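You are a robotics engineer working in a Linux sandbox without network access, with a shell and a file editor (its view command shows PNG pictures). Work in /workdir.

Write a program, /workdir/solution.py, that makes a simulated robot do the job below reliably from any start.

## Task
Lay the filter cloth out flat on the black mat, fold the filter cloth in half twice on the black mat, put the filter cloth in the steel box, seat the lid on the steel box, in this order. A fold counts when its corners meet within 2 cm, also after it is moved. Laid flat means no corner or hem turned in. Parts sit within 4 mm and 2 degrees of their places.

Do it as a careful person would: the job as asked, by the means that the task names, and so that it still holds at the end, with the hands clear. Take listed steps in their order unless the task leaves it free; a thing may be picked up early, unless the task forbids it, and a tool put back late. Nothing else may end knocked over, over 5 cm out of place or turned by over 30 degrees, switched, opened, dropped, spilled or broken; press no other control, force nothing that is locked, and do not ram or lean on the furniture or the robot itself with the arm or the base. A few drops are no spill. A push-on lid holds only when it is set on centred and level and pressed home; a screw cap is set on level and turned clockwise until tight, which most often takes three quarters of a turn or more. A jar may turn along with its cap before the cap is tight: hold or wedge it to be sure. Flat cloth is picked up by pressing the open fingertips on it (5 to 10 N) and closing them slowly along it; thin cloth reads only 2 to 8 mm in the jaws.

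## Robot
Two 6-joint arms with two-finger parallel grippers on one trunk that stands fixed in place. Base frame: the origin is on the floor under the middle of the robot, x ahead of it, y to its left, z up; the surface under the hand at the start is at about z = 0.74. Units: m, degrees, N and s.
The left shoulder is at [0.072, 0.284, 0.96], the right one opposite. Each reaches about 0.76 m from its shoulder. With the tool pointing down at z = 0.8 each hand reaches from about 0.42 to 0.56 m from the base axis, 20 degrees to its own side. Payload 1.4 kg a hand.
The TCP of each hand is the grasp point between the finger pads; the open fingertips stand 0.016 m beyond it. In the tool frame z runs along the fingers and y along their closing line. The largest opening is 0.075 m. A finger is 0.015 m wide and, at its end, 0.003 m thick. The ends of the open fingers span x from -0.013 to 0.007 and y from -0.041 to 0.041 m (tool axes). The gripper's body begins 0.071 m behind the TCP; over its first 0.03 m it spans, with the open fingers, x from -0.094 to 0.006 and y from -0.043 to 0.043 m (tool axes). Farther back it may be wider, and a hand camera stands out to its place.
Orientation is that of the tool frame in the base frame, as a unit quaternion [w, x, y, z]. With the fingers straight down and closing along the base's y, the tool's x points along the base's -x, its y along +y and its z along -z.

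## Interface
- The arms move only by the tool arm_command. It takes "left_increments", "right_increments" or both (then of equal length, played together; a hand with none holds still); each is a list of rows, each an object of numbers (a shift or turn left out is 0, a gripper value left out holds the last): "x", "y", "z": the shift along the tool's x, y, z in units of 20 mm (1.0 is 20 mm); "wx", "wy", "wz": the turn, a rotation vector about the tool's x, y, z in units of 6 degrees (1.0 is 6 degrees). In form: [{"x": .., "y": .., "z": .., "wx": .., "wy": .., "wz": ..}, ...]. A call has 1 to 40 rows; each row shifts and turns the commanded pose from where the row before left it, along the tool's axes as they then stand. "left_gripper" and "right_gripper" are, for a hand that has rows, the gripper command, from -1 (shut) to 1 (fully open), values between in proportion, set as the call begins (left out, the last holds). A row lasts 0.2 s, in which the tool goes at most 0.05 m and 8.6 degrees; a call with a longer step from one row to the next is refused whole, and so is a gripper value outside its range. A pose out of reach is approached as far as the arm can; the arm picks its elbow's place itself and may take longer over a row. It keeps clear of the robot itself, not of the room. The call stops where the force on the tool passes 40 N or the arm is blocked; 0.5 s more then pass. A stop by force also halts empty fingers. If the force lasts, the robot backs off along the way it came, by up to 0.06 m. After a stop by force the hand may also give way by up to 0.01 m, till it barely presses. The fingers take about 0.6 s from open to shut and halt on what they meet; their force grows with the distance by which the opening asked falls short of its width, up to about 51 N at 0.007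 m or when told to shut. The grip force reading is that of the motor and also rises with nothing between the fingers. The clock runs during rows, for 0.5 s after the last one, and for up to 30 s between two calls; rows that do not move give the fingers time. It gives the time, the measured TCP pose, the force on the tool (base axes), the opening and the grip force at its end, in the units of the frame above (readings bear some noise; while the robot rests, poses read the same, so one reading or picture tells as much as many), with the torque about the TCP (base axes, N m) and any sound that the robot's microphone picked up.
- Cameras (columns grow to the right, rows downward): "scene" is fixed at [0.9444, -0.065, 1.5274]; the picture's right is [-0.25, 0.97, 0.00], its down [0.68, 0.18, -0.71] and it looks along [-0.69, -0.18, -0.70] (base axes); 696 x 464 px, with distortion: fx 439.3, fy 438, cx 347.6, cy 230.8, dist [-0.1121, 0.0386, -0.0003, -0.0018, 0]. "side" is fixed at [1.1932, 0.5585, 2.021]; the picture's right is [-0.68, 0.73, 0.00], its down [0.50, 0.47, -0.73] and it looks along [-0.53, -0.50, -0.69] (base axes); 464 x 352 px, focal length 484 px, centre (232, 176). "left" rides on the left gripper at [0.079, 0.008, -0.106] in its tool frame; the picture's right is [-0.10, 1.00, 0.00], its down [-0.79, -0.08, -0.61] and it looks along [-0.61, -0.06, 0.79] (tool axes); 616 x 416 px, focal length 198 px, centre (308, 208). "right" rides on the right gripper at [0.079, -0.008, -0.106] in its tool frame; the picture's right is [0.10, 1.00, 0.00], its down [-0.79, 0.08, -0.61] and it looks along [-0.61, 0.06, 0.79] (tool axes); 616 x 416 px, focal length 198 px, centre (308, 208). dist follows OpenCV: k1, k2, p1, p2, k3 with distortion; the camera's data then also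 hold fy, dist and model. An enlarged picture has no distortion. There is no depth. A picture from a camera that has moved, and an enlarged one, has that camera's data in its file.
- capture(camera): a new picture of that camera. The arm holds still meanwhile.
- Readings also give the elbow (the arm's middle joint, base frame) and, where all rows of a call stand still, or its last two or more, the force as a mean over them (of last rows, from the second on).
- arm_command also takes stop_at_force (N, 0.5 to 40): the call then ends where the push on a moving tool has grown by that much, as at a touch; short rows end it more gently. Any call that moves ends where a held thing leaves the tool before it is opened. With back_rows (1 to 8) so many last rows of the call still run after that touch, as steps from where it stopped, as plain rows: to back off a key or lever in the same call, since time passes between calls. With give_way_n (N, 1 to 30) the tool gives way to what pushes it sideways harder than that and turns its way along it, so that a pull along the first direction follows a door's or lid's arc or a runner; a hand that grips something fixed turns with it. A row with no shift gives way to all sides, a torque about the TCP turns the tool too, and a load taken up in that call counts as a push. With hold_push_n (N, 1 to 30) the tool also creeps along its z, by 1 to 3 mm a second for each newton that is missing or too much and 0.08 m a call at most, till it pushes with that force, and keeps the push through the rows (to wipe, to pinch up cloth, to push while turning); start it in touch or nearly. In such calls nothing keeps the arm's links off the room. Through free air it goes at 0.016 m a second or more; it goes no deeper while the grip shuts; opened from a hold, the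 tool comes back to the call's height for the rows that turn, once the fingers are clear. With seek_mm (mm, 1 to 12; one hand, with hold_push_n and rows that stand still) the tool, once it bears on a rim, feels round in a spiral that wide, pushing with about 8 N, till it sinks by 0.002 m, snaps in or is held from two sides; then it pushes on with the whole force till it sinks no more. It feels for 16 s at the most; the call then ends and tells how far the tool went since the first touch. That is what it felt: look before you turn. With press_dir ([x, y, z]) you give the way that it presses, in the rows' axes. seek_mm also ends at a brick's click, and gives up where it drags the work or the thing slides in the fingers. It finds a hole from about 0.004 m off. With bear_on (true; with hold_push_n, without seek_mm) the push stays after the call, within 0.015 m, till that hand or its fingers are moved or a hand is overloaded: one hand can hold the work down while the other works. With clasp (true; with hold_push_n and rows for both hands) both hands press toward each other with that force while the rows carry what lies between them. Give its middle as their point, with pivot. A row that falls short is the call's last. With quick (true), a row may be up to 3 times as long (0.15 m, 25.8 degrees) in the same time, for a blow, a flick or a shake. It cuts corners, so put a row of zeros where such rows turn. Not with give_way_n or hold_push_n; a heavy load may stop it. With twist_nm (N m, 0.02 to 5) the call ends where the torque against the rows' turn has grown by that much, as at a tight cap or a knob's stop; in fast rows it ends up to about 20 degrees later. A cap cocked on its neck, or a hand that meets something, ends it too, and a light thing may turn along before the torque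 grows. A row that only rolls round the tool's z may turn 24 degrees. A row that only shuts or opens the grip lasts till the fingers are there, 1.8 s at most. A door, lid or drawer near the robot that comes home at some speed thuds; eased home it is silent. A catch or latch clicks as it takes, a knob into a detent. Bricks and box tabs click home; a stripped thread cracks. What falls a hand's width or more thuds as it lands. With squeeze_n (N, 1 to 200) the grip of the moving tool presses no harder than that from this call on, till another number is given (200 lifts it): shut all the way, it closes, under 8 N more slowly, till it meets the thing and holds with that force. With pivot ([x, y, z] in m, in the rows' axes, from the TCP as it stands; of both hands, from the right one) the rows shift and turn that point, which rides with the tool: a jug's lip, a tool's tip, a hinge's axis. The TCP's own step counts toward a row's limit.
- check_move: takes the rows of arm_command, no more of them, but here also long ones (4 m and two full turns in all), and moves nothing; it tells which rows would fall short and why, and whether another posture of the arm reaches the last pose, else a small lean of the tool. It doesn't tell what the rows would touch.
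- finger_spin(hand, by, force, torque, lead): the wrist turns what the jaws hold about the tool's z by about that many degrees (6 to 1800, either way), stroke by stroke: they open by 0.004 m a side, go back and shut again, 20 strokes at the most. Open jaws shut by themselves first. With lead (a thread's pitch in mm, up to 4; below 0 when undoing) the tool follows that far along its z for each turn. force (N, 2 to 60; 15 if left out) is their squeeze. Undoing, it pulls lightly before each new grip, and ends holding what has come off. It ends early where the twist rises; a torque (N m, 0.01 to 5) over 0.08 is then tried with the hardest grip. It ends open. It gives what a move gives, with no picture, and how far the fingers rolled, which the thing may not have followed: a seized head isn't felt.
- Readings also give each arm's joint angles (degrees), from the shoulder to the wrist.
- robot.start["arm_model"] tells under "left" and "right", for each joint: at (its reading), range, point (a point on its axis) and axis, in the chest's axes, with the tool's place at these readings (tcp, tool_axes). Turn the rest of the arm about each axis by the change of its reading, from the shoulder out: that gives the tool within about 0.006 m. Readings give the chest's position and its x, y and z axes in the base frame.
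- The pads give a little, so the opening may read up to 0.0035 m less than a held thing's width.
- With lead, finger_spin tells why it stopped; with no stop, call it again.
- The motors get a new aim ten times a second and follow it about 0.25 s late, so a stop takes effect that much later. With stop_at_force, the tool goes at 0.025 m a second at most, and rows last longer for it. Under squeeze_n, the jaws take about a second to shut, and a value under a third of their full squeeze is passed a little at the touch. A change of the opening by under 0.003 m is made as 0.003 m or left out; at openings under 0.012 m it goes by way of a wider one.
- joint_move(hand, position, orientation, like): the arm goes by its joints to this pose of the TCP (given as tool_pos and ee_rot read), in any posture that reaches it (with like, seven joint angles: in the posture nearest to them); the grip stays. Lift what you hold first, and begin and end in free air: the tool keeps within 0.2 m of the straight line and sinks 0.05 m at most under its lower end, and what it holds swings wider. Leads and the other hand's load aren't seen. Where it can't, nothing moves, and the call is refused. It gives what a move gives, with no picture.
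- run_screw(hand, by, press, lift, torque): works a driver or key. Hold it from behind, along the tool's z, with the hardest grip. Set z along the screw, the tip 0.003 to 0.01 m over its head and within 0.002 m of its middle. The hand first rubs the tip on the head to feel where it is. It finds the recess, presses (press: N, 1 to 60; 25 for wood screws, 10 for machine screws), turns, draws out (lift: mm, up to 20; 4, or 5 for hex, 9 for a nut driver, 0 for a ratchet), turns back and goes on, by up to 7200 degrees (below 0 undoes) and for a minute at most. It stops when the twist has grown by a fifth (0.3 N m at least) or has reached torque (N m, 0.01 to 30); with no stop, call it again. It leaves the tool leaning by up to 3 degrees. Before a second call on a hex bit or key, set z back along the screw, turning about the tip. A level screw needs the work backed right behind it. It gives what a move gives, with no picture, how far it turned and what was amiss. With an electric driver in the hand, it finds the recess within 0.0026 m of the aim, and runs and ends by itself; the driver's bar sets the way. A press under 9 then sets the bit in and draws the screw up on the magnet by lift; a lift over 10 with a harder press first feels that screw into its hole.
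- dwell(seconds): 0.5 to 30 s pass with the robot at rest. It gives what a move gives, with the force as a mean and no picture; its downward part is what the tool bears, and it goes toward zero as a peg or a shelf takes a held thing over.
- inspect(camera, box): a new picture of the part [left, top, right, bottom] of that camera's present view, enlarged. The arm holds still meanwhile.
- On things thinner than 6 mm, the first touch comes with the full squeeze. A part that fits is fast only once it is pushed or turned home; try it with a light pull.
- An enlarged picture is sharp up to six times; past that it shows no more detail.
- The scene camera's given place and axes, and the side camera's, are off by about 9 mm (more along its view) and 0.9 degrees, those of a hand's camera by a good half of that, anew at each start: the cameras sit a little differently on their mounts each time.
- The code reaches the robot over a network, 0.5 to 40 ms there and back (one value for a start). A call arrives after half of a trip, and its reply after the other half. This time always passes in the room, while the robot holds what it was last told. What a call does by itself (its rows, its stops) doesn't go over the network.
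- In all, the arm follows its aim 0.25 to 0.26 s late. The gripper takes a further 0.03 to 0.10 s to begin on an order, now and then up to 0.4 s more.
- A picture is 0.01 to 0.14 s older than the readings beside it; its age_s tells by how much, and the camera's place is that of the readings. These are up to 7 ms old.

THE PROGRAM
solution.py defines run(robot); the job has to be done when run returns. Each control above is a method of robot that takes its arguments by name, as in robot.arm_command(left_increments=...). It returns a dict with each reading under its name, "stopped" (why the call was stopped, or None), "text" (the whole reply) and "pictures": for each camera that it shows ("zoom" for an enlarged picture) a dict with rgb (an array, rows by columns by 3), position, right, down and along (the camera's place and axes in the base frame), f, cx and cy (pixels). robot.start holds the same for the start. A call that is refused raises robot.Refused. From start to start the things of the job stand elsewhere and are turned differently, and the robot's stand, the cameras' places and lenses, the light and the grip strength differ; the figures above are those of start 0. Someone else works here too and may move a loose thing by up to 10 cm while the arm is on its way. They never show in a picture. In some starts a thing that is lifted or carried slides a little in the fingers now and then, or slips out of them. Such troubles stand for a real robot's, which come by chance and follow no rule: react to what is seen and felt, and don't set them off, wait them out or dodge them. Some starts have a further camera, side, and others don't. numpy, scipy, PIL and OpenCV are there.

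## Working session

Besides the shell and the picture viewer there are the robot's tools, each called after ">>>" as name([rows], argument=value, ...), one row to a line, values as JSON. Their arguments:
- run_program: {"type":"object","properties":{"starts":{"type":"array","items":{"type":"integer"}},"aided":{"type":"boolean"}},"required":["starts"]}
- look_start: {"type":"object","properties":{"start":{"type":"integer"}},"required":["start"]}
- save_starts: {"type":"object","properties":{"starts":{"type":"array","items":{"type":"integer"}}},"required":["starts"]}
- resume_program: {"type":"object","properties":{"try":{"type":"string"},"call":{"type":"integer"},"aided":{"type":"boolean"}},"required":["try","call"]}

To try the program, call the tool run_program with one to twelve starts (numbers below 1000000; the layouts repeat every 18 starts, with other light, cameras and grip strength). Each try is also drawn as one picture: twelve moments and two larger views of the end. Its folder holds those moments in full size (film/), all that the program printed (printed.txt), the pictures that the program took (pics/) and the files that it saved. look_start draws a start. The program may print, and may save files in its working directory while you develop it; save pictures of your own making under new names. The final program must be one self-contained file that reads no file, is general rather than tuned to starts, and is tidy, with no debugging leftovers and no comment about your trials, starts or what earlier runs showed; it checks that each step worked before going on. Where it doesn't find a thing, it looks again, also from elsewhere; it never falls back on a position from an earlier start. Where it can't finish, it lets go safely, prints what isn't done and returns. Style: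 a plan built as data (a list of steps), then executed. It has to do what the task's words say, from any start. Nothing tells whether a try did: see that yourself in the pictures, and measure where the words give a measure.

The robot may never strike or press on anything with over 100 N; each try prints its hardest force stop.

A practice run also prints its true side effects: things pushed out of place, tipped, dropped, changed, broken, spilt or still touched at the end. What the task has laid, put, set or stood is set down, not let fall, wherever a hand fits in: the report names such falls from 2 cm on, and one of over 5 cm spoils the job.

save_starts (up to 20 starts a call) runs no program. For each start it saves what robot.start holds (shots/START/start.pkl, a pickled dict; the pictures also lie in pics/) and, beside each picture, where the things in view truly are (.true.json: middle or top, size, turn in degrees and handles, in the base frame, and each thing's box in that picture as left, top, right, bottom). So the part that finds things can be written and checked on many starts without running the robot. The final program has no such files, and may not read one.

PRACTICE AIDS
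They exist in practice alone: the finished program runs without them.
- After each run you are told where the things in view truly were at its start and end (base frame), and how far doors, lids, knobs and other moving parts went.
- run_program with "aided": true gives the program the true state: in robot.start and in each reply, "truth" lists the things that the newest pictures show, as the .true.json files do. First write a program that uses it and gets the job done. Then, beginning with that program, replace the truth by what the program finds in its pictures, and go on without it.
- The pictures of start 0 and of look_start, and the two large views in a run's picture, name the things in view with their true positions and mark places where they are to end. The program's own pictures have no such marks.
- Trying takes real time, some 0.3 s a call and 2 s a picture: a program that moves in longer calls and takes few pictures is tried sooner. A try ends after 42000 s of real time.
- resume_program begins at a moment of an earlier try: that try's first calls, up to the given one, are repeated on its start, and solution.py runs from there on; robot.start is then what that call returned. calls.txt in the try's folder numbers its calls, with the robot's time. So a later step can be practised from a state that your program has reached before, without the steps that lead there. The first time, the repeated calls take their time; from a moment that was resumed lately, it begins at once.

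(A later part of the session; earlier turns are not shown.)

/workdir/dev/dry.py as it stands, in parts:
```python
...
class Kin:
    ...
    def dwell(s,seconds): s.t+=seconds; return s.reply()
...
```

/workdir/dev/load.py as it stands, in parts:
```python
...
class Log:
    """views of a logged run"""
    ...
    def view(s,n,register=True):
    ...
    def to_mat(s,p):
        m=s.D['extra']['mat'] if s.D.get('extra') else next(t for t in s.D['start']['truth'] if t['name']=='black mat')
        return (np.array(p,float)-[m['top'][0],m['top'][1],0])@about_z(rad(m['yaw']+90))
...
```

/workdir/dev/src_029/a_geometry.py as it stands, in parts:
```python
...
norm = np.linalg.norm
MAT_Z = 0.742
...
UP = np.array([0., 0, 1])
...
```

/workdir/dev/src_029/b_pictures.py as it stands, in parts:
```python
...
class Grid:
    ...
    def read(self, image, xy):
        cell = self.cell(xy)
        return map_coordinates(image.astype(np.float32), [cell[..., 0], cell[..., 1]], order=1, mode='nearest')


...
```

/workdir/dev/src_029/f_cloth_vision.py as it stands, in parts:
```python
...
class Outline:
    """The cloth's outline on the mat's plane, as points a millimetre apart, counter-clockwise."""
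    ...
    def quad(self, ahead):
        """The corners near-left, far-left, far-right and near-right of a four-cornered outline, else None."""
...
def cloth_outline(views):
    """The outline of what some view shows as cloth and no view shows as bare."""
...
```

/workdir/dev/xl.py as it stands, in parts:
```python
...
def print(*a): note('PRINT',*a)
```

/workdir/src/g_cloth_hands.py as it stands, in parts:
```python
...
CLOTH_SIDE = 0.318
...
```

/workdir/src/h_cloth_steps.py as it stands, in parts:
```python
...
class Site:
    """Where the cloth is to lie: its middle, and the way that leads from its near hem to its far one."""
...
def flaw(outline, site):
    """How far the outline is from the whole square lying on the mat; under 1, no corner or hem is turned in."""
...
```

```bash
cd /workdir && cat dev/an54.py; cat dev/an53.py; cat dev/load.py; python3 dev/an54.py 029 | head -80
```

```text
exec(open('/workdir/dev/load.py').read())
import os
rows=[]
for run in sorted(r for r in os.listdir('runs') if r.startswith(sys.argv[1])):
    L=Log(run); R=[r for r in (L.D['extra']['more'] or []) if r['layers']==1 and 'held' in r and 'C' in r['held']]
    looks=[ns for ns in L.looks() if len(ns)>=4 and L.by[ns[0]]['name']=='capture' and L.by[ns[-1]]['name']=='inspect']
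    for r in R:
        d=r['held']; t,A=d['pose']; k=int(norm(d['C']-t,axis=1).argmin()); loc=(d['C'][k]-t)@A
        nxt=next((ns for ns in looks if ns[0]>d['n']),None)
        C=None if nxt is None else L.corners(nxt)
        if C is None: continue
        T=next(t for t in map(L.truth,nxt) if t)
        D=np.sort(norm(C-C[k],axis=1))[1:]
        print(run[4:],d['n'],r['hand'][0],'c',k,f"ld{r['lead']*1e3:.0f} sl{r['slide']} sw{np.degrees(r['swing']):.0f} tl{np.degrees(r['tilt']):.0f} w{d['w']*1e4:.0f}",(loc*1e3).round().astype(int),'| open',T['lies_open'],'z',round((C[k,2]-MAT_Z)*1e3),'D',(D*1e3).round().astype(int),'allz',((C[:,2]-MAT_Z)*1e3).round().astype(int))
# montage of scoop records: an53.py tags filter runs..
exec(open('/workdir/dev/load.py').read())
tags=sys.argv[1].split(','); flt=sys.argv[2]; ims=[]
for run in sys.argv[3:]:
    L=Log(run)
    for i,r in enumerate(L.D['extra']['more'] or []):
        if not eval(flt,globals(),dict(r,i=i)): continue
        for t in tags:
            if t not in r or 'pic' not in r[t]: ims.append(np.zeros((217,320,3),np.uint8)); continue
            p=next(iter(L.by[r[t]['pic']]['reply']['pictures'].values())); im=cv2.imdecode(np.frombuffer(p['rgb'],np.uint8),1)[:,:,::-1].copy()
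            im=cv2.resize(im,(320,217),interpolation=cv2.INTER_AREA); im=np.uint8(255*(im/255.)**.7)
            if t==tags[0]: cv2.putText(im,f"{run[9:]} {r['kind']} sw{np.degrees(r['swing']):.0f} o{r['opening']*1e3:.0f} st{r['step']*1e3:.1f} ld{r['lead']*1e3:.0f} sl{int(bool(r['slide']))} t{np.degrees(r['tilt']):.0f}",(2,12),0,.42,(0,255,255),1)
            ims.append(im)
sheet(ims,6)
import sys,pickle,json,time,glob
for f in sorted(glob.glob('/workdir/src/[a-y]_*.py')): exec(compile(open(f).read(),f,'exec'))
np.set_printoptions(precision=3,suppress=True,linewidth=200)
class Log:
    """views of a logged run"""
    def __init__(s,name):
        s.D=pickle.load(open(f'/workdir/runs/{name}/log.pkl','rb')); s.log=s.D['log']; s.by={e['n']:e for e in s.log}
    def survey(s,n):
        k=min(k for k in s.D['states'] if k>=n); sv=Survey.__new__(Survey); sv.__dict__.update(pickle.loads(s.D['states'][k]['survey'])); sv.fixed={k:{**v,'rgb':np.zeros(v['rgb'],np.uint8)} for k,v in getattr(sv,'fixed',{}).items()}; return sv
    def pics(s): return [(e['n'],e['name'],e['args']['camera']) for e in s.log if e['name'] in('capture','inspect')]
    def view(s,n,register=True):
        e=s.by[n]; cam=e['args']['camera']; p=dict(next(iter(e['reply']['pictures'].values())))
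        p['rgb']=cv2.imdecode(np.frombuffer(p['rgb'],np.uint8),1)[:,:,::-1]
        sv=s.survey(n); v=sv.view(cam,p)
        if cam in HANDS and register:
            if e['name']=='capture': v.registered=sv.register(v)
            else:
                m=max(k for k,nm,c in s.pics() if k<n and nm=='capture' and c==cam); w=s.view(m); v.place,v.axes=w.place,w.axes
        v.hidden=s.rig(n,sv).hidden(v)
        return v
    def rig(s,n,sv=None):
        st=dict(s.D['start'])
        for e in s.log:
            if e['n']<=n: st.update({k:v for k,v in e['reply'].items() if k.startswith(('left_','right_'))})
        r=type('R',(),dict(start=st)); return Rig(r,sv or s.survey(n))
    def looks(s):
        'groups of pictures taken without a move between'
        out=[];cur=[]
        for e in s.log:
            if e['name'] in('capture','inspect'): cur.append(e['n'])
            elif cur: out.append(cur);cur=[]
        return out+([cur] if cur else [])
    def rounds(s):
        return [ns for ns in s.looks() if s.by[ns[0]]['name']=='inspect' and s.by[ns[-1]]['name']=='capture' and len(ns)>=3]
    def corners(s,ns):
        T=next((t for t in map(s.truth,ns) if t),None); return None if T is None else s.to_mat(T['own_corners'])
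    def truth(s,n,name='filter cloth'):
        T=s.by[n]['reply'].get('truth') or []; return next((t for t in T if t['name']==name),None)
    def to_mat(s,p):
        m=s.D['extra']['mat'] if s.D.get('extra') else next(t for t in s.D['start']['truth'] if t['name']=='black mat')
        return (np.array(p,float)-[m['top'][0],m['top'][1],0])@about_z(rad(m['yaw']+90))
def sheet(ims,cols,out='/workdir/dev/t.png',w=None):
    if w: ims=[cv2.resize(i,(w,int(round(w*i.shape[0]/i.shape[1]))),interpolation=cv2.INTER_AREA) for i in ims]
    H=max(i.shape[0] for i in ims); W=max(i.shape[1] for i in ims)
    ims=[np.pad(i,((0,H-i.shape[0]),(0,W-i.shape[1]),(0,0))) for i in ims]
    while len(ims)%cols: ims.append(np.zeros_like(ims[0]))
    cv2.imwrite(out,np.vstack([np.hstack(ims[k:k+cols]) for k in range(0,len(ims),cols)])[:,:,::-1])
def top(v,o=None,C=None,low=(-.26,-.24),high=(.24,.46),cs=True):
    g=TABLE_GRID; im=np.ascontiguousarray(g.draw(v,v.rgb,MAT_Z+.001).astype(np.uint8))
    P=lambda p:tuple(int(round(k)) for k in g.cell(p)[::-1])
    if o is not None and len(o.points):
        cv2.polylines(im,[np.int32(np.round(g.cell(o.points)[:,::-1]))],True,(0,255,0),1)
        for c in (o.corners if cs else []):
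            cv2.line(im,P(c.xy),P(c.xy+.02*c.inward),(0,255,255),1); cv2.putText(im,f'{c.doubt:.0f}',P(c.xy-.015*c.inward),0,.45,(255,255,0) if c.doubt<4 else (0,200,255))
    if C is not None:
        for i,p in enumerate(C): cv2.circle(im,P(p),4,(255,0,0),1)
    a,b=g.cell(low).astype(int),g.cell(high).astype(int)
    return np.ascontiguousarray(im[a[0]:b[0],a[1]:b[1]])
start1 35 l c 0 ld0 sl0.85 sw0 tl0 w25 [-45  29  14] | open 0.3 z 32 D [ 83 107 150] allz [32 11 23  1]
start1 56 l c 0 ld6 sl0 sw0 tl0 w25 [-49   6 -13] | open 0.44 z 5 D [157 199 358] allz [5 1 1 3]
start1 79 l c 0 ld0 sl0.85 sw0 tl0 w25 [-30  -1  -6] | open 0.76 z 5 D [171 297 403] allz [5 1 1 1]
start1 80 r c 3 ld0 sl0.85 sw0 tl28 w25 [30 27 10] | open 0.76 z 1 D [171 286 306] allz [5 1 1 1]
start1 106 l c 1 ld6 sl0 sw0 tl26 w22 [ 2 28  5] | open 0.81 z 4 D [175 269 312] allz [ 8  4 22  5]
start1 107 r c 2 ld0 sl0.85 sw0 tl30 w17 [ 20 -16  -1] | open 0.81 z 22 D [175 314 394] allz [ 8  4 22  5]
start1 133 l c 0 ld6 sl0.85 sw0 tl16 w20 [-15   1   9] | open 0.84 z 4 D [268 274 428] allz [4 1 1 1]
start1 134 r c 3 ld0 sl0 sw0 tl30 w17 [ 2  0 -1] | open 0.84 z 1 D [268 324 361] allz [4 1 1 1]
start1 159 l c 3 ld0 sl0.85 sw0 tl18 w22 [4 1 2] | open 0.45 z -1 D [243 261 325] allz [ 1  1  8 -1]
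start10 35 l c 2 ld6 sl0.85 sw0 tl0 w20 [  0   2 -20] | open 0.36 z 22 D [297 304 411] allz [ 2 18 22 11]
start10 58 l c 2 ld6 sl0.85 sw0 tl0 w20 [ -5   0 -13] | open 0.63 z 7 D [297 308 445] allz [ 1  4  7 32]
start10 59 r c 0 ld0 sl0.85 sw0 tl0 w23 [73 -5 11] | open 0.63 z 1 D [161 274 445] allz [ 1  4  7 32]
start10 88 l c 1 ld6 sl0.85 sw0 tl16 w23 [ 4  3 -8] | open 0.99 z 9 D [311 313 437] allz [2 9 1 4]
start10 89 r c 0 ld0 sl0 sw15 tl0 w18 [  6  -3 -12] | open 0.99 z 2 D [311 322 460] allz [2 9 1 4]
start12 35 l c 2 ld0 sl0 sw0 tl0 w19 [-75  20  -3] | open 0.45 z 18 D [ 90 221 275] allz [ 5  4 18  1]
start12 58 l c 2 ld6 sl0.85 sw0 tl0 w30 [ 30 -70  16] | open 0.79 z 1 D [129 289 323] allz [6 1 1 1]
start12 59 r c 1 ld6 sl0.85 sw0 tl0 w19 [ 4  0 -5] | open 0.79 z 1 D [289 313 344] allz [6 1 1 1]
start12 91 l c 3 ld6 sl0 sw0 tl0 w24 [ 13 -23  13] | open 0.96 z 2 D [252 271 350] allz [ 6 11  5  2]
start12 92 r c 0 ld0 sl0 sw0 tl26 w18 [-7  0 -1] | open 0.96 z 6 D [252 311 452] allz [ 6 11  5  2]
start12 123 l c 2 ld0 sl0 sw0 tl24 w18 [-1  2 -6] | open 1.0 z 1 D [320 324 457] allz [4 6 1 1]
start12 124 r c 1 ld6 sl0.85 sw0 tl20 w19 [ 1 -2 -6] | open 1.0 z 6 D [316 320 448] allz [4 6 1 1]
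start13 35 l c 2 ld0 sl0 sw0 tl0 w18 [  7  -2 -13] | open 0.39 z 28 D [254 291 427] allz [ 2  1 28  4]
start13 58 l c 1 ld6 sl0 sw0 tl22 w24 [3 2 4] | open 0.96 z 12 D [303 314 434] allz [13 12  1  1]
start13 59 r c 0 ld6 sl0 sw0 tl8 w18 [-3 -3 -9] | open 0.96 z 13 D [303 313 454] allz [13 12  1  1]
start13 87 l c 2 ld0 sl0.85 sw0 tl20 w18 [ 9 14  6] | open 0.99 z 6 D [311 317 450] allz [3 6 6 7]
start13 88 r c 3 ld6 sl0 sw0 tl22 w18 [ 1 -4  3] | open 0.99 z 7 D [307 311 433] allz [3 6 6 7]
start14 38 l c 2 ld0 sl0.85 sw0 tl0 w18 [ 2  4 -8] | open 0.33 z 15 D [297 309 400] allz [ 1 12 15 11]
start14 61 l c 2 ld6 sl0 sw0 tl0 w0 [ 4 23  2] | open 0.64 z 16 D [305 311 435] allz [ 1  2 16  3]
start14 62 r c 0 ld0 sl0 sw0 tl0 w21 [-92  36  11] | open 0.64 z 1 D [135 237 435] allz [ 1  2 16  3]
start14 75 l c 2 ld0 sl0.85 sw0 tl0 w14 [-1  0 -5] | open 0.64 z 16 D [305 311 435] allz [ 1  2 16  3]
start14 106 l c 1 ld6 sl0.85 sw15 tl26 w24 [-1  3  6] | open 1.0 z 16 D [306 314 432] allz [10 16  6  1]
start14 107 r c 0 ld0 sl0.85 sw0 tl0 w21 [ 1 -4  1] | open 1.0 z 10 D [306 321 457] allz [10 16  6  1]
start15 35 l c 3 ld6 sl0.85 sw0 tl0 w33 [46 23 12] | open 0.2 z 4 D [148 188 190] allz [ 1 24 29  4]
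start15 56 l c 2 ld0 sl0.85 sw0 tl0 w24 [ 14 -11   6] | open 0.37 z 2 D [ 42 103 293] allz [ 3 -1  2  2]
start15 82 l c 0 ld0 sl0.85 sw0 tl28 w22 [-12 -44  22] | open 0.37 z 11 D [205 275 357] allz [11  1  4  3]
start15 108 l c 0 ld0 sl0.85 sw0 tl0 w22 [-63 -30  12] | open 0.64 z 2 D [170 323 348] allz [2 1 1 2]
start15 109 r c 1 ld0 sl0 sw0 tl0 w20 [ 6 39 13] | open 0.64 z 1 D [199 222 323] allz [2 1 1 2]
start15 136 l c 0 ld0 sl0 sw0 tl0 w18 [-52 -43  18] | open 0.69 z 1 D [ 98 292 303] allz [1 1 1 8]
start15 137 r c 1 ld6 sl0.85 sw0 tl0 w24 [ 43 -12  15] | open 0.69 z 1 D [190 292 360] allz [1 1 1 8]
start15 164 l c 3 ld6 sl0 sw0 tl0 w18 [ -2   2 -17] | open 0.99 z 1 D [319 325 453] allz [ 4  1 10  1]
start15 165 r c 2 ld0 sl0 sw0 tl6 w20 [ 1 -4  1] | open 0.99 z 10 D [318 319 453] allz [ 4  1 10  1]
start16 35 l c 0 ld0 sl0 sw0 tl0 w18 [  1   1 -16] | open 0.41 z 21 D [262 307 431] allz [21 11  4  5]
start16 58 l c 0 ld6 sl0.85 sw0 tl0 w16 [  4   1 -12] | open 0.56 z 18 D [302 320 420] allz [18  1  2  8]
start16 59 r c 1 ld0 sl0.85 sw0 tl0 w19 [24 10  1] | open 0.56 z 1 D [154 244 320] allz [18  1  2  8]
start16 88 l c 0 ld6 sl0.85 sw0 tl0 w27 [ -7   1 -22] | open 0.9 z 31 D [289 305 437] allz [31 17  1  6]
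start16 89 r c 1 ld0 sl0.85 sw-30 tl36 w24 [ 4 -3  4] | open 0.9 z 17 D [289 323 404] allz [31 17  1  6]
start16 116 l c 3 ld0 sl0.85 sw0 tl34 w22 [-9  3  3] | open 0.88 z 1 D [267 297 420] allz [1 2 1 1]
start16 117 r c 2 ld0 sl0 sw0 tl22 w16 [ 3 -3  1] | open 0.88 z 1 D [267 321 377] allz [1 2 1 1]
start16 142 l c 3 ld6 sl0.85 sw0 tl0 w24 [ 16   1 -12] | open 0.41 z 4 D [189 254 412] allz [31  1  1  4]
start16 165 l c 3 ld6 sl0 sw0 tl0 w22 [-23  14 -11] | open 0.6 z -1 D [217 289 416] allz [ 1  1  4 -1]
start16 166 r c 1 ld6 sl0.85 sw0 tl10 w19 [ 9 -3 -4] | open 0.6 z 1 D [259 264 416] allz [ 1  1  4 -1]
start2 35 l c 0 ld0 sl0 sw0 tl0 w20 [-52 -11  14] | open 0.4 z 1 D [ 78 185 217] allz [1 1 1 1]
start2 58 l c 3 ld6 sl0.85 sw0 tl0 w24 [ 29 -42  18] | open 0.52 z 3 D [168 327 392] allz [10  1  1  3]
start2 59 r c 2 ld0 sl0.85 sw0 tl0 w24 [-23  27  13] | open 0.52 z 1 D [177 186 327] allz [10  1  1  3]
start2 88 l c 3 ld0 sl0 sw0 tl0 w20 [ -4   1 -21] | open 0.97 z -1 D [307 321 449] allz [12  1  1 -1]
start2 89 r c 2 ld0 sl0.85 sw0 tl0 w16 [-1 -5 -6] | open 0.97 z 1 D [319 321 444] allz [12  1  1 -1]
start4 35 l c 3 ld6 sl0.85 sw0 tl0 w23 [  7 -14  18] | open 0.33 z -1 D [198 286 381] allz [25  1  1 -1]
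start4 58 l c 3 ld0 sl0.85 sw0 tl0 w31 [56 28 13] | open 0.57 z -1 D [190 290 400] allz [16 18  4 -1]
start4 59 r c 1 ld0 sl0 sw0 tl0 w23 [-10  -5   8] | open 0.57 z 18 D [271 299 400] allz [16 18  4 -1]
start4 91 l c 2 ld0 sl0 sw15 tl32 w20 [ -4   1 -16] | open 0.88 z 1 D [299 314 417] allz [1 4 1 9]
start4 92 r c 1 ld6 sl0 sw0 tl0 w18 [-15   0 -25] | open 0.88 z 4 D [218 299 374] allz [1 4 1 9]
start4 120 l c 2 ld0 sl0.85 sw0 tl0 w18 [ 3 -1 -3] | open 0.97 z 1 D [316 319 451] allz [  1 -23   1   9]
start4 121 r c 1 ld0 sl0.85 sw0 tl0 w22 [-16  20  10] | open 0.97 z -23 D [311 316 440] allz [  1 -23   1   9]
start5 38 l c 3 ld0 sl0.85 sw0 tl0 w23 [ 0 -1 -2] | open 0.39 z 16 D [229 273 397] allz [ 1  1  1 16]
start5 61 l c 3 ld6 sl0.85 sw0 tl0 w25 [  4   1 -22] | open 0.79 z 7 D [229 313 392] allz [8 2 1 7]
start5 62 r c 0 ld6 sl0 sw0 tl0 w17 [ 3  3 -2] | open 0.79 z 8 D [313 324 398] allz [8 2 1 7]
start5 95 l c 2 ld6 sl0.85 sw0 tl6 w17 [-7 12 13] | open 0.89 z 6 D [219 285 389] allz [ 1 16  6  1]
start5 96 r c 1 ld0 sl0 sw0 tl34 w23 [3 4 1] | open 0.89 z 16 D [219 309 388] allz [ 1 16  6  1]
start5 124 l c 3 ld0 sl0 sw0 tl24 w25 [28 -1 -5] | open 0.93 z 7 D [283 296 405] allz [1 1 1 7]
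start5 125 r c 0 ld6 sl0.85 sw0 tl26 w17 [ 1  0 -5] | open 0.93 z 1 D [296 321 413] allz [1 1 1 7]
start5 154 l c 2 ld0 sl0.85 sw0 tl22 w25 [-7 -1 14] | open 0.99 z 9 D [301 322 457] allz [ 2 14  9  1]
start5 155 r c 1 ld6 sl0.85 sw0 tl28 w23 [ 2 -1 -2] | open 0.99 z 14 D [301 306 425] allz [ 2 14  9  1]
start7 35 l c 0 ld0 sl0.85 sw0 tl0 w32 [35 -4 11] | open 0.35 z -1 D [205 217 416] allz [-1  1  6  5]
start7 59 l c 0 ld6 sl0 sw0 tl0 w29 [ 38 -23   7] | open 0.45 z -1 D [216 247 425] allz [-1  6 13  1]
start7 60 r c 2 ld6 sl0.85 sw0 tl28 w82 [10 -5 -1] | open 0.45 z 13 D [298 303 425] allz [-1  6 13  1]
start7 88 l c 3 ld0 sl0.85 sw0 tl0 w21 [ 1 -4  0] | open 0.91 z 8 D [310 315 425] allz [1 4 1 8]
start7 89 r c 2 ld6 sl0 sw0 tl0 w23 [-8  1 -9] | open 0.91 z 1 D [295 310 452] allz [1 4 1 8]
start7 117 l c 0 ld0 sl0 sw0 tl20 w19 [  7   2 -12] | open 0.98 z 2 D [314 324 456] allz [ 2  8 16  1]
start7 118 r c 1 ld0 sl0 sw0 tl22 w23 [ 4 -4 -5] | open 0.98 z 8 D [312 314 438] allz [ 2  8 16  1]
start9 35 l c 0 ld6 sl0.85 sw0 tl0 w32 [40 11  2] | open 0.3 z 8 D [244 248 338] allz [ 8 24  1 14]Exception ignored on flushing sys.stdout:
BrokenPipeError: [Errno 32] Broken pipe
```

```bash
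cd /workdir && cat > dev/an57.py <<'E'
exec(open('/workdir/dev/load.py').read())
import os
for run in sorted(r for r in os.listdir('runs') if r.startswith(sys.argv[1])):
    L=Log(run)
    for r in (L.D['extra']['more'] or []):
        if r['layers']<2 or 'held' not in r or 'C' not in r['held']: continue
        d=r['held']; t,A=d['pose']; ks=np.argsort(norm(d['C']-t,axis=1))[:2]
        if norm(d['C'][ks[0]]-t)>.05: continue
        b=np.r_[r['bisector'],0]; F=np.array([b,np.cross(UP,b),UP]).T; o=np.r_[r['xy'],MAT_Z]
        C0=r['down']['C']; ks=ks[np.argsort(C0[ks,2])]
        s=np.sign(A[:,1]@b)
        print(run[4:],d['n'],r['kind'],f"sw{np.degrees(r['swing']):.0f} op{r['opening']*1e3:.0f} w{d['w']*1e4:.0f}",*[f"| c{k} before {((C0[k]-o)@F*1e3).round().astype(int)} tool {((d['C'][k]-t)@A*[1,s,1]*1e3).round().astype(int)}" for k in ks])
E
python3 dev/an57.py 029; grep -h -A14 "fold the cloth in half again" runs/029_start{15,12,10,13}/notes.txt | grep -E "snap|==|####" | cut -c1-230 | head -30; python3 -c "import mujoco" 
```

```text
start10 173 F2 sw0 op38 w25 | c2 before [-2  6  4] tool [ 7 -4 -9] | c3 before [-1  3  6] tool [ 5 -4 -8]
start12 205 F2 sw0 op38 w22 | c3 before [6 4 5] tool [ 7 -3 -6] | c0 before [ 7 -5  6] tool [-10  -3  -4]
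start12 260 side sw0 op56 w82 | c2 before [94 -8  1] tool [ 3 47 23] | c1 before [ 86 -13   3] tool [ 9 41 19]
start13 169 F2 sw0 op38 w21 | c0 before [ 4 -6  7] tool [11 -3 -4] | c1 before [ 25 -13  11] tool [ 10  -3 -11]
start14 181 F2 sw0 op38 w24 | c3 before [ 17 -12   7] tool [18 -2 -8] | c2 before [-2 -6 18] tool [ -3  -2 -15]
start15 247 far sw45 op38 w18 | c1 before [  8 -11   5] tool [ 18 -31  -5] | c0 before [ 5 -6  7] tool [ 10  -6 -23]
start15 264 near sw-45 op38 w20 | c3 before [12 12  1] tool [-7 -1 -2] | c2 before [ 13 -13   1] tool [11 -3 13]
start2 162 far sw22 op48 w24 | c1 before [  7 -11   7] tool [  1  -3 -10] | c0 before [ 6 -8 14] tool [-10  -2 -21]
start2 179 near sw-22 op38 w24 | c2 before [ 7 -4  2] tool [  3  -2 -12] | c3 before [8 9 3] tool [-7 -1 -1]
start2 265 far sw45 op48 w24 | c1 before [ 35 -10   2] tool [ 23 -13  -6] | c0 before [-11 -18  12] tool [-10 -18  15]
start2 282 near sw-22 op38 w24 | c3 before [ 4 34  1] tool [-25 -10  12] | c2 before [-12 -37   2] tool [43 -5 13]
start2 299 far sw0 op48 w20 | c1 before [38 -6  0] tool [15  2  3] | c0 before [ -8 -17   7] tool [ 13 -24   7]
start2 316 near sw-0 op38 w20 | c2 before [ -1 -35   1] tool [ 36 -30  -3] | c3 before [18 44  1] tool [-49 -12  11]
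start5 234 far sw-0 op48 w27 | c3 before [13  8 18] tool [ -5   0 -24] | c0 before [-5 -7 18] tool [-16   1 -20]
start5 253 near sw0 op38 w25 | c2 before [-1 -1  7] tool [ -1  -1 -15] | c1 before [ 27 -24  15] tool [-28   0 -21]
start5 343 far sw-0 op38 w23 | c0 before [-6 -2  1] tool [-1 -2  1] | c3 before [ 35 -36   1] tool [-26  -1  26]
start5 362 near sw45 op48 w30 | c1 before [ -6 -38   1] tool [ 17 -45   0] | c2 before [-15  41   7] tool [ 54   0 -16]
start7 188 far sw-0 op38 w23 | c3 before [11  5 10] tool [ 6 -2 -8] | c2 before [ 6 -3 15] tool [-7 -2 -9]
start7 205 near sw0 op38 w25 | c0 before [0 1 3] tool [  0  -1 -13] | c1 before [ 20 -14  13] tool [-13  -1 -16]
start7 275 far sw-45 op48 w23 | c3 before [19 -3  3] tool [ 4 -4  8] | c2 before [-13  16  12] tool [ -7 -27  11]
start7 292 near sw22 op48 w32 | c1 before [ -6 -25   0] tool [-10 -10   7] | c0 before [-7 25  5] tool [ 18  -3 -24]
start7 309 far sw-22 op38 w32 | c3 before [1 2 1] tool [-3 -6  5] | c2 before [ 0 -6 12] tool [-21  -2   0]
start7 327 near sw0 op48 w29 | c1 before [32 -8  0] tool [ 3  1 -4] | c0 before [10 19 17] tool [ 18 -40   1]
start9 161 F2 sw0 op38 w24 | c0 before [ 4 11  2] tool [ 11 -25  -2] | c1 before [ 5 10 11] tool [ -2  -2 -10]
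start9 186 F2 sw0 op38 w24 | c1 before [-3  2  1] tool [ 8 -3 -4] | c0 before [3 7 1] tool [11 -2 -7]
start9 291 loose sw45 op56 w51 | c3 before [-6 42  4] tool [ 48  -9 -10] | c2 before [-4 55  5] tool [59 -4 -9]
[191 229s] #### fold the cloth in half again 1
[213 252s]   snap end pic210 [[-184, -17, 24], [-171, -42, 10], [-189, -36, 1], [-172, -24, 19]] D [15, 20, 21, 28, 30, 31] tips [-167, 80, 12] [-176, -15, 14] w [22, 21]
[222 260s] == area 0.0236 open 0.260 top 0.765 [[-193, -34, 6], [-174, -43, 5], [-189, -36, 1], [-181, -33, 15]] D [7, 15, 16, 16, 17, 21]
[222 260s] #### put packet stack 1
[238 279s]   snap hang pic236 [[-54, -61, 104], [-43, -53, 99], [-64, -58, 79], [-39, -64, 118]] D [14, 21, 22, 27, 29, 47] tips [-23, -59, 218] [-239, -477, 304] w [61, 181]
[157 192s] #### fold the cloth in half again 1
[181 217s]   snap end pic178 [[-153, -67, 9], [-152, -45, 8], [-134, -50, 24], [-135, -48, 23]] D [2, 22, 23, 25, 30, 30] tips [-130, 76, 19] [-135, -41, 16] w [23, 26]
[190 224s] == area 0.0251 open 0.260 top 0.767 [[-153, -67, 8], [-152, -45, 8], [-140, -62, 13], [-142, -61, 18]] D [5, 15, 16, 21, 21, 22]
[190 224s] #### put packet centre 1
[205 243s]   snap hang pic203 [[-132, -63, 46], [-126, -64, 47], [-134, -89, 69], [-143, -74, 60]] D [6, 20, 21, 24, 34, 35] tips [-181, -72, 225] [-203, -522, 302] w [38, 175]
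[156 182s] #### fold the cloth in half again 1
[178 205s]   snap end pic175 [[-181, 102, 15], [-182, 108, 19], [-193, 78, 8], [-181, 101, 1]] D [7, 14, 19, 27, 28, 34] tips [-185, 93, 12] [-172, -29, 18] w [18, 21]
[187 212s] == area 0.0247 open 0.260 top 0.760 [[-183, 114, 14], [-182, 116, 9], [-193, 78, 6], [-181, 101, 1]] D [5, 17, 18, 26, 38, 40]
[187 212s] #### put packet centre 1
[202 229s]   snap hang pic200 [[-166, 136, 47], [-155, 130, 36], [-157, 115, 45], [-146, 135, 43]] D [12, 17, 18, 20, 23, 23] tips [-250, 519, 303] [-212, 117, 223] w [177, 42]
```

```bash
cd /workdir && for r in runs/026_*; do echo $r; grep -E "####.*(box|again)|== area" $r/notes.txt | grep -B1 -A1 -E "again|box" | sed -E 's/\[\[.*\]\]//' | cut -c1-140 | tail -8; done 2>/dev/null | head -100
```

```text
runs/026_start1
[12 13s] #### find the box and the lid 1
[26 22s] == area 0.0252 open 0.280 top 0.804  D [57, 154, 161, 166, 193, 217]
--
[142 180s] == area 0.0489 open 0.500 top 0.769  D [13, 28, 293, 302, 319, 328]
[142 180s] #### fold the cloth in half again 1
[182 221s] == area 0.0231 open 0.250 top 0.775  D [7, 25, 31, 35, 41, 51]
[182 221s] #### put the cloth in the box 1
[212 258s] == area 0.0187 open 0.280 top 0.778  D [9, 17, 21, 24, 28, 36]
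runs/026_start10
[12 13s] #### find the box and the lid 1
[26 22s] == area 0.0276 open 0.270 top 0.794  D [70, 148, 184, 190, 200, 213]
--
[170 215s] == area 0.0514 open 0.510 top 0.757  D [3, 12, 317, 318, 321, 322]
[170 215s] #### fold the cloth in half again 1
[200 256s] == area 0.0435 open 0.450 top 0.776  D [8, 9, 233, 233, 239, 240]
runs/026_start12
[12 13s] #### find the box and the lid 1
[26 22s] == area 0.0243 open 0.280 top 0.789  D [44, 145, 155, 160, 170, 193]
--
[149 186s] == area 0.0503 open 0.510 top 0.763  D [9, 15, 313, 315, 319, 321]
[149 186s] #### fold the cloth in half again 1
[190 225s] == area 0.0243 open 0.250 top 0.761  D [8, 13, 15, 15, 16, 18]
[190 225s] #### put the cloth in the box 1
[218 260s] == area 0.0205 open 0.280 top 0.770  D [10, 11, 18, 31, 42, 47]
runs/026_start13
[12 13s] #### find the box and the lid 1
[26 22s] == area 0.0233 open 0.250 top 0.793  D [73, 129, 148, 166, 179, 207]
--
[178 219s] == area 0.0511 open 0.500 top 0.754  D [6, 17, 312, 312, 319, 319]
[178 219s] #### fold the cloth in half again 1
[220 256s] == area 0.0246 open 0.260 top 0.764  D [9, 10, 16, 18, 19, 19]
[220 256s] #### put the cloth in the box 1
[247 289s] == area 0.0228 open 0.270 top 0.766  D [17, 21, 25, 26, 29, 42]
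runs/026_start14
[12 13s] #### find the box and the lid 1
[26 23s] == area 0.0326 open 0.290 top 0.789  D [54, 154, 171, 185, 188, 197]
--
[152 199s] == area 0.0517 open 0.510 top 0.754  D [4, 11, 315, 318, 325, 328]
[152 199s] #### fold the cloth in half again 1
[195 242s] == area 0.0253 open 0.260 top 0.768  D [9, 11, 11, 17, 17, 25]
[195 242s] #### put the cloth in the box 1
[242 311s] == area 0.0238 open 0.240 top 0.773  D [6, 20, 25, 26, 26, 40]
runs/026_start15
[12 13s] #### find the box and the lid 1
[26 22s] == area 0.0201 open 0.220 top 0.796  D [87, 95, 126, 151, 171, 191]
--
[220 283s] == area 0.0490 open 0.510 top 0.758  D [12, 18, 301, 312, 313, 324]
[220 283s] #### fold the cloth in half again 1
[265 328s] == area 0.0273 open 0.290 top 0.774  D [25, 73, 94, 163, 174, 197]
[265 328s] #### put the cloth in the box 1
[292 362s] == area 0.0185 open 0.260 top 0.788  D [22, 51, 71, 158, 179, 199]
runs/026_start17
[12 13s] #### find the box and the lid 1
[26 22s] == area 0.0287 open 0.290 top 0.793  D [91, 124, 164, 201, 222, 241]
runs/026_start2
[12 13s] #### find the box and the lid 1
[26 22s] == area 0.0255 open 0.270 top 0.788  D [82, 124, 167, 190, 207, 208]
--
[136 173s] == area 0.0486 open 0.490 top 0.761  D [15, 15, 313, 321, 327, 335]
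[136 173s] #### fold the cloth in half again 1
[187 227s] == area 0.0256 open 0.280 top 0.776  D [32, 45, 73, 198, 202, 227]
[187 227s] #### put the cloth in the box 1
[214 260s] == area 0.0153 open 0.270 top 0.782  D [32, 38, 67, 176, 182, 212]
runs/026_start4
[12 13s] #### find the box and the lid 1
[26 22s] == area 0.0263 open 0.270 top 0.800  D [49, 122, 147, 155, 174, 191]
--
[151 187s] == area 0.0519 open 0.500 top 0.755  D [9, 10, 324, 324, 326, 326]
[151 187s] #### fold the cloth in half again 1
[192 224s] == area 0.0270 open 0.280 top 0.776  D [19, 93, 98, 126, 135, 153]
[192 224s] #### put the cloth in the box 1
[220 257s] == area 0.0202 open 0.270 top 0.775  D [16, 18, 70, 77, 86, 94]
runs/026_start5
[12 14s] #### find the box and the lid 1
[26 22s] == area 0.0291 open 0.290 top 0.794  D [86, 118, 168, 191, 219, 234]
--
[150 182s] == area 0.0522 open 0.510 top 0.755  D [2, 8, 324, 325, 326, 327]
[150 182s] #### fold the cloth in half again 1
[193 223s] == area 0.0252 open 0.250 top 0.778  D [9, 11, 12, 165, 166, 169]
[193 223s] #### put the cloth in the box 1
[221 257s] == area 0.0227 open 0.290 top 0.785  D [14, 53, 66, 151, 174, 179]
runs/026_start7
[12 13s] #### find the box and the lid 1
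[26 22s] == area 0.0295 open 0.300 top 0.798  D [94, 130, 178, 213, 219, 237]
--
[163 215s] == area 0.0482 open 0.500 top 0.756  D [6, 21, 313, 313, 324, 324]
[163 215s] #### fold the cloth in half again 1
[205 255s] == area 0.0235 open 0.270 top 0.775  D [10, 22, 27, 140, 160, 160]
[205 255s] #### put the cloth in the box 1
[233 290s] == area 0.0165 open 0.270 top 0.771  D [16, 22, 33, 35, 53, 64]
runs/026_start8
[12 13s] #### find the box and the lid 1
[26 21s] == area 0.0255 open 0.280 top 0.791  D [67, 140, 149, 183, 190, 195]
```

```bash
cd /workdir && cp solution.py dev/sol_030.py && cat > solution.py <<'E'
import time
def run(robot):
    print('wall', time.time())
    robot.dwell(seconds=5)
    print('wall', time.time())
E
head -5 runs/029_start10/calls.txt
```

```text
1 3.5 s arm_command
2 3.5 s capture
3 3.6 s capture
4 6.2 s arm_command
5 6.2 s capture
```

>>> resume_program(try="029_start10", call=2)

```text
start 10: the program ran to its end; ended at 9 s after 1 calls; force stops 0; side effects: none; picture: runs/031_start10/film.png
truly, at the start (base frame, m): filter cloth middle [0.313, 0.327, 0.757], its own corners [[0.341, 0.419, 0.743], [0.386, 0.278, 0.741], [0.375, 0.209, 0.743], [0.198, 0.303, 0.741]], 27% lying open; black mat top [0.43, 0.03, 0.742], turned -90.0 degrees; cloth box top [0.33, -0.287, 0.744], turned -90.0 degrees; steel lid middle [0.639, -0.254, 0.758], turned 104.0 degrees; steel box middle [0.33, -0.287, 0.765], turned -90.0 degrees
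truly, at the end (base frame, m): filter cloth middle [0.313, 0.327, 0.757], its own corners [[0.341, 0.419, 0.743], [0.386, 0.278, 0.741], [0.375, 0.209, 0.743], [0.198, 0.303, 0.741]], 27% lying open; black mat top [0.43, 0.03, 0.742], turned -90.0 degrees; cloth box top [0.33, -0.287, 0.744], turned -90.0 degrees; steel lid middle [0.639, -0.254, 0.758], turned 104.0 degrees; steel box middle [0.33, -0.287, 0.765], turned -90.0 degrees
wall 1798510428.712837
wall 1798510446.5186913
```

>>> resume_program(try="029_start12", call=2)

```text
start 12: the program ran to its end; ended at 9 s after 1 calls; force stops 0; side effects: none; picture: runs/032_start12/film.png
truly, at the start (base frame, m): filter cloth middle [0.421, 0.213, 0.758], its own corners [[0.411, 0.322, 0.744], [0.511, 0.198, 0.753], [0.506, 0.154, 0.751], [0.361, 0.16, 0.743]], 28% lying open; black mat top [0.48, -0.02, 0.742], turned -90.0 degrees; cloth box top [0.38, -0.337, 0.744], turned -90.0 degrees; steel lid middle [0.667, -0.355, 0.757], turned -13.0 degrees; steel box middle [0.38, -0.337, 0.765], turned -90.0 degrees
truly, at the end (base frame, m): filter cloth middle [0.421, 0.213, 0.758], its own corners [[0.411, 0.322, 0.744], [0.511, 0.198, 0.753], [0.506, 0.154, 0.751], [0.361, 0.16, 0.743]], 28% lying open; black mat top [0.48, -0.02, 0.742], turned -90.0 degrees; cloth box top [0.38, -0.337, 0.744], turned -90.0 degrees; steel lid middle [0.667, -0.355, 0.757], turned -13.0 degrees; steel box middle [0.38, -0.337, 0.765], turned -90.0 degrees
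wall 1798510516.5631425
wall 1798510531.138606
```

```bash
cd /workdir; ls runs | tail -3; tail -n 5 runs/03[12]*/printed.txt
```

```text
030_start9
031_start10
032_start12
==> runs/031_start10/printed.txt <==
wall 1798510428.712837
wall 1798510446.5186913

==> runs/032_start12/printed.txt <==
wall 1798510516.5631425
wall 1798510531.138606
```

```bash
cd /workdir
cat > dev/an58.py <<'E'
exec(open('/workdir/dev/load.py').read())
import os
def note(*a): pass
def stage(*a): pass
out=[]
for run in sorted(r for r in os.listdir('runs') if r.startswith(tuple(sys.argv[2:]))):
    try: L=Log(run)
    except Exception: continue
    looks=[ns for ns in L.looks() if len(ns)>=4 and L.by[ns[0]]['name']=='capture' and L.by[ns[2]]['name']=='inspect' and L.by[ns[1]]['name']=='capture']
    for ns in looks:
        T=next((t for t in map(L.truth,ns) if t),None)
        if not T or T['lies_open']<.9: continue
        k=1 if 'side' not in L.D['start']['pictures'] else 2
        use=ns[:2]+ns[2+k:2+2*k]
        views=[L.view(n) for n in use]; o=cloth_outline(views); C=L.to_mat(T['own_corners'])
        out.append(dict(run=run,n=ns[0],use=use,open=T['lies_open'],C=C,mask=np.packbits(o.mask),shape=o.mask.shape))
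pickle.dump(out,open(sys.argv[1],'wb')); print(len(out))
E
(python3 dev/an58.py dev/open_a.pkl 026 & python3 dev/an58.py dev/open_b.pkl 029 021; wait)
```

```text
18
31
```

```bash
cd /workdir && cat > dev/an59.py <<'E'
exec(open('/workdir/dev/load.py').read())
def note(*a): pass
R=pickle.load(open('dev/open_a.pkl','rb'))+pickle.load(open('dev/open_b.pkl','rb'))
site=Site((0,0),0.)
for r in R:
    o=Outline(np.unpackbits(r['mask'])[:np.prod(r['shape'])].reshape(r['shape'])>0); Q=o.quad(site.ahead); C=r['C']
    s=f"{r['run'][:3]}_{r['run'][9:]:2} {r['n']:3} op{r['open']:.2f} A{o.area/CLOTH_SIDE**2:.2f} fl{flaw(o,site):4.1f} D02 {norm(C[0]-C[2])*1e3:.0f} D13 {norm(C[1]-C[3])*1e3:.0f} "
    if Q:
        for c in Q:
            k=int(norm(C[:,:2]-c.xy,axis=1).argmin()); s+=f"| c{k} b{c.blunt*1e3:2.0f} in{(C[k,:2]-c.xy)@c.inward*1e3:3.0f} z{(C[k,2]-MAT_Z)*1e3:2.0f} a{np.degrees(c.angle):3.0f}"
        s+=' | '+' '.join(f'{norm(a.xy-b.xy)*1e3:.0f}' for a,b in zip(Q,Q[1:]+Q[:1]))
    print(s)
E
python3 dev/an59.py
```

```text
026_1   94 op0.97 A1.03 fl 1.3 D02 455 D13 443 | c1 b 5 in -4 z 9 a104| c2 b 1 in -4 z 7 a101| c3 b 1 in -0 z 1 a 87| c0 b 3 in  1 z 1 a 87 | 324 311 318 305
026_10  95 op0.97 A1.00 fl 1.4 D02 446 D13 422 | c2 b 0 in-12 z19 a 98| c3 b11 in 22 z 9 a 90| c0 b 2 in -0 z 3 a 93| c1 b12 in 11 z 1 a 90 | 301 327 326 303
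026_10 122 op0.99 A1.03 fl 1.2 D02 450 D13 443 | c3 b 1 in  0 z 1 a 90| c2 b 1 in -1 z 3 a 94| c1 b 9 in  7 z 9 a 92| c0 b11 in  6 z11 a 90 | 320 320 322 318
026_12 105 op0.99 A1.03 fl 2.0 D02 454 D13 428 | c1 b 0 in  4 z 8 a127| c0 b 3 in  1 z 1 a 86| c3 b11 in  4 z20 a 99| c2 b10 in  6 z11 a 89 | 293 313 327 327
026_13  94 op0.97 A1.01 fl inf D02 451 D13 436 
026_13 122 op0.99 A1.03 fl 1.5 D02 453 D13 439 | c0 b 2 in  0 z 1 a 88| c3 b 1 in -1 z 1 a102| c2 b 2 in  1 z 2 a 88| c1 b13 in 16 z13 a 88 | 319 320 320 326
026_14 108 op1.00 A1.04 fl 0.7 D02 455 D13 453 | c1 b 2 in -0 z 1 a 88| c2 b 1 in  0 z 1 a 89| c3 b 1 in -0 z 1 a 94| c0 b 7 in  2 z10 a 94 | 323 319 324 320
026_15  92 op0.95 A0.98 fl 1.9 D02 431 D13 427 | c3 b 2 in-12 z 1 a126| c0 b 3 in -1 z 1 a 89| c1 b 2 in  1 z 1 a102| c2 b 7 in  4 z 9 a 91 | 287 312 320 288
026_15 118 op0.99 A1.02 fl 1.4 D02 436 D13 445 | c0 b 0 in -1 z14 a108| c3 b 3 in -2 z-1 a 97| c2 b 2 in -3 z 1 a 91| c1 b 8 in 13 z 9 a 86 | 317 315 322 302
026_15 148 op0.99 A1.03 fl 0.7 D02 441 D13 444 | c3 b 6 in  9 z 9 a 94| c0 b 1 in -1 z 1 a104| c1 b 0 in -1 z 1 a102| c2 b 1 in -1 z 9 a102 | 320 311 315 314
026_17 125 op0.96 A1.00 fl 2.0 D02 444 D13 435 | c3 b12 in  7 z21 a 96| c2 b 5 in  0 z12 a 93| c1 b 2 in  1 z 2 a 92| c0 b 0 in -3 z 4 a106 | 323 318 320 286
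026_17 151 op0.99 A1.02 fl 1.3 D02 456 D13 431 | c2 b 2 in  1 z 1 a 80| c3 b 1 in -2 z 6 a 96| c0 b 2 in  1 z 1 a 86| c1 b11 in  6 z 9 a 93 | 318 299 319 327
026_17 176 op0.96 A1.00 fl 1.7 D02 448 D13 423 | c2 b 3 in -0 z 1 a 85| c3 b10 in  7 z10 a100| c0 b 1 in -1 z 4 a 98| c1 b11 in  6 z10 a 94 | 317 291 317 325
026_2   67 op0.98 A1.02 fl 1.4 D02 444 D13 427 | c0 b12 in  4 z20 a 94| c3 b 7 in  2 z11 a 93| c2 b 3 in -1 z 4 a 92| c1 b10 in 20 z17 a 97 | 311 322 314 318
026_2   92 op1.00 A1.04 fl 0.5 D02 449 D13 457 | c3 b 2 in -1 z 1 a 90| c0 b 2 in -0 z 1 a 89| c1 b 1 in -1 z 1 a 91| c2 b 1 in -2 z 3 a102 | 324 316 316 321
026_4   95 op1.00 A1.05 fl 0.7 D02 462 D13 454 | c0 b 1 in -0 z-1 a 93| c3 b 2 in  0 z10 a 96| c2 b 2 in -1 z 1 a 91| c1 b 2 in  1 z 1 a 94 | 325 323 325 323
026_5   94 op0.98 A1.03 fl 0.5 D02 458 D13 447 | c3 b 4 in  2 z 6 a 95| c2 b 1 in -1 z 3 a 90| c1 b 2 in -0 z 1 a 93| c0 b 3 in -1 z 6 a 94 | 322 321 321 316
026_7  119 op0.97 A1.00 fl 0.9 D02 457 D13 437 | c1 b 8 in 12 z 8 a 87| c0 b 1 in -1 z 1 a 84| c3 b 3 in  0 z 4 a 91| c2 b 3 in  0 z 1 a 74 | 321 314 325 319
021_1   93 op0.99 A1.02 fl 1.8 D02 458 D13 424 | c3 b 0 in  4 z11 a125| c2 b 3 in -1 z 1 a 86| c1 b 3 in  4 z 1 a101| c0 b 2 in -0 z 1 a 96 | 322 313 319 299
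021_10  95 op0.98 A1.03 fl 0.7 D02 443 D13 451 | c1 b 1 in -2 z 1 a103| c2 b 1 in -3 z 3 a 99| c3 b 2 in -3 z 6 a 98| c0 b 2 in  8 z13 a 86 | 319 315 321 310
021_10 136 op0.92 A0.95 fl 1.6 D02 434 D13 427 | c1 b 2 in -0 z 1 a 94| c2 b 0 in -2 z 3 a102| c3 b 2 in -3 z 6 a 99| c0 b 0 in  4 z13 a 97 | 299 319 306 292
021_12  91 op1.00 A1.03 fl 1.3 D02 460 D13 443 | c0 b 2 in -0 z 1 a 86| c3 b 3 in -1 z 4 a 97| c2 b 6 in  1 z13 a 93| c1 b12 in 10 z 1 a 91 | 326 317 320 327
021_13  91 op0.98 A1.02 fl 1.9 D02 457 D13 418 | c0 b 1 in -1 z 2 a 96| c3 b 1 in -2 z 1 a 97| c2 b 6 in  4 z 7 a 89| c1 b 0 in 14 z16 a132 | 321 316 297 318
021_14  95 op0.98 A1.02 fl 1.8 D02 452 D13 434 | c1 b 0 in -4 z 5 a113| c2 b 2 in  1 z-1 a 94| c3 b 2 in -0 z 1 a 96| c0 b 7 in  4 z10 a 92 | 308 315 319 312
021_15  91 op0.98 A1.02 fl 0.6 D02 457 D13 452 | c3 b 2 in  1 z 1 a 88| c2 b 2 in -4 z 9 a 98| c1 b 2 in -1 z 3 a 95| c0 b 1 in -2 z 1 a 95 | 318 314 322 322
021_17  91 op0.99 A1.04 fl 1.0 D02 461 D13 440 | c0 b 1 in  0 z 1 a 89| c3 b 1 in  0 z 1 a 94| c2 b 1 in -0 z 2 a 89| c1 b 9 in 14 z 8 a 91 | 323 322 323 324
021_2  101 op0.99 A1.02 fl 1.6 D02 457 D13 434 | c1 b14 in 18 z 9 a 82| c0 b 4 in -0 z 6 a 90| c3 b 6 in  0 z 9 a 94| c2 b 6 in  1 z10 a 90 | 322 317 325 324
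021_4  101 op1.00 A1.04 fl 1.8 D02 452 D13 456 | c1 b 3 in  1 z-1 a 87| c2 b 1 in  0 z 1 a 95| c3 b 2 in  0 z 1 a 93| c0 b 2 in  1 z 1 a 99 | 325 318 323 320
021_5   93 op0.97 A1.02 fl 2.1 D02 437 D13 437 | c2 b10 in 10 z14 a 88| c3 b 1 in  0 z 1 a 93| c0 b 8 in  5 z13 a 96| c1 b 0 in  4 z 9 a129 | 323 319 290 321
021_7   93 op0.99 A1.02 fl 0.8 D02 457 D13 448 | c1 b 7 in  4 z 2 a 88| c2 b 3 in  1 z 1 a 79| c3 b 1 in -1 z 2 a 94| c0 b 7 in  2 z 4 a 88 | 322 315 328 322
021_8   96 op0.99 A1.03 fl inf D02 458 D13 425 
021_8  122 op1.00 A1.04 fl inf D02 455 D13 439 
021_8  147 op1.00 A1.04 fl inf D02 456 D13 442 
029_10 101 op0.99 A1.03 fl 2.0 D02 460 D13 437 | c1 b 0 in  6 z 9 a127| c2 b 0 in -1 z 1 a 87| c3 b 0 in -3 z 4 a 99| c0 b 2 in -0 z 2 a 94 | 297 317 323 326
029_12 104 op0.96 A0.99 fl inf D02 452 D13 350 
029_12 135 op1.00 A1.04 fl 1.5 D02 457 D13 448 | c2 b 2 in  0 z 1 a 84| c3 b 0 in -2 z 1 a 95| c0 b 3 in  1 z 4 a 87| c1 b14 in  9 z 6 a 90 | 324 319 323 326
029_13  71 op0.96 A1.01 fl 2.0 D02 454 D13 434 | c1 b 0 in  6 z12 a130| c2 b 1 in -2 z 1 a 94| c3 b 2 in -0 z 1 a 95| c0 b 0 in-11 z13 a 84 | 296 324 303 314
029_13  99 op0.99 A1.03 fl 1.2 D02 450 D13 433 | c2 b 4 in  1 z 6 a 96| c1 b 7 in  4 z 6 a 98| c0 b 1 in -2 z 3 a 97| c3 b11 in 15 z 7 a 88 | 318 312 319 325
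029_14 120 op1.00 A1.04 fl 1.8 D02 457 D13 432 | c1 b16 in 20 z16 a 90| c2 b 0 in -4 z 6 a 99| c3 b 2 in  0 z 1 a 93| c0 b11 in  7 z10 a 88 | 323 314 326 326
029_15 176 op0.99 A1.02 fl 1.0 D02 453 D13 453 | c3 b 1 in -1 z 1 a 89| c0 b 2 in -2 z 4 a 93| c1 b 1 in -1 z 1 a 88| c2 b 9 in  6 z10 a 86 | 325 316 319 324
029_16 100 op0.90 A0.92 fl inf D02 437 D13 404 
029_2  100 op0.97 A0.99 fl 1.3 D02 444 D13 449 | c3 b 0 in -2 z-1 a 99| c0 b 3 in -7 z12 a 71| c1 b 0 in -2 z 1 a 99| c2 b 3 in  1 z 1 a 88 | 309 303 322 316
029_4  132 op0.97 A1.01 fl 5.1 D02 451 D13 440 | c2 b 3 in  1 z 1 a 89| c3 b 9 in 10 z 9 a 88| c0 b 1 in -1 z 1 a 93| c1 b 2 in -2 z-23 a 87 | 326 318 298 324
029_4  163 op0.92 A0.96 fl 4.7 D02 443 D13 426 | c2 b 3 in  2 z 1 a 87| c3 b13 in 13 z 9 a 80| c0 b 1 in -1 z 1 a 91| c1 b 3 in -2 z-24 a 87 | 332 282 301 327
029_5  136 op0.93 A0.97 fl 2.1 D02 413 D13 405 | c3 b 3 in 30 z 7 a119| c2 b 2 in 18 z 1 a105| c1 b 2 in  0 z 1 a 92| c0 b 3 in  0 z 1 a 89 | 289 285 320 326
029_5  166 op0.99 A1.04 fl 2.2 D02 457 D13 425 | c2 b 1 in -8 z 9 a108| c3 b 2 in -0 z 1 a 94| c0 b 2 in  1 z 2 a 89| c1 b 0 in 17 z14 a128 | 314 321 294 320
029_7  101 op0.91 A0.93 fl 4.0 D02 452 D13 425 | c3 b11 in 15 z 8 a 87| c0 b 2 in -0 z 1 a 78| c1 b 1 in -2 z 4 a 96| c2 b21 in -1 z 1 a 23 | 327 318 290 319
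029_7  130 op0.98 A1.02 fl 2.0 D02 456 D13 438 | c0 b 0 in -5 z 2 a 99| c3 b 1 in -1 z 1 a 99| c2 b 4 in -6 z16 a 77| c1 b 0 in  4 z 8 a127 | 322 307 295 320
029_9  103 op0.97 A1.03 fl 0.7 D02 442 D13 453 | c3 b 5 in -2 z 1 a 81| c0 b 6 in  9 z14 a 97| c1 b 2 in -2 z 2 a 88| c2 b 1 in -2 z 1 a 98 | 319 309 323 319
```

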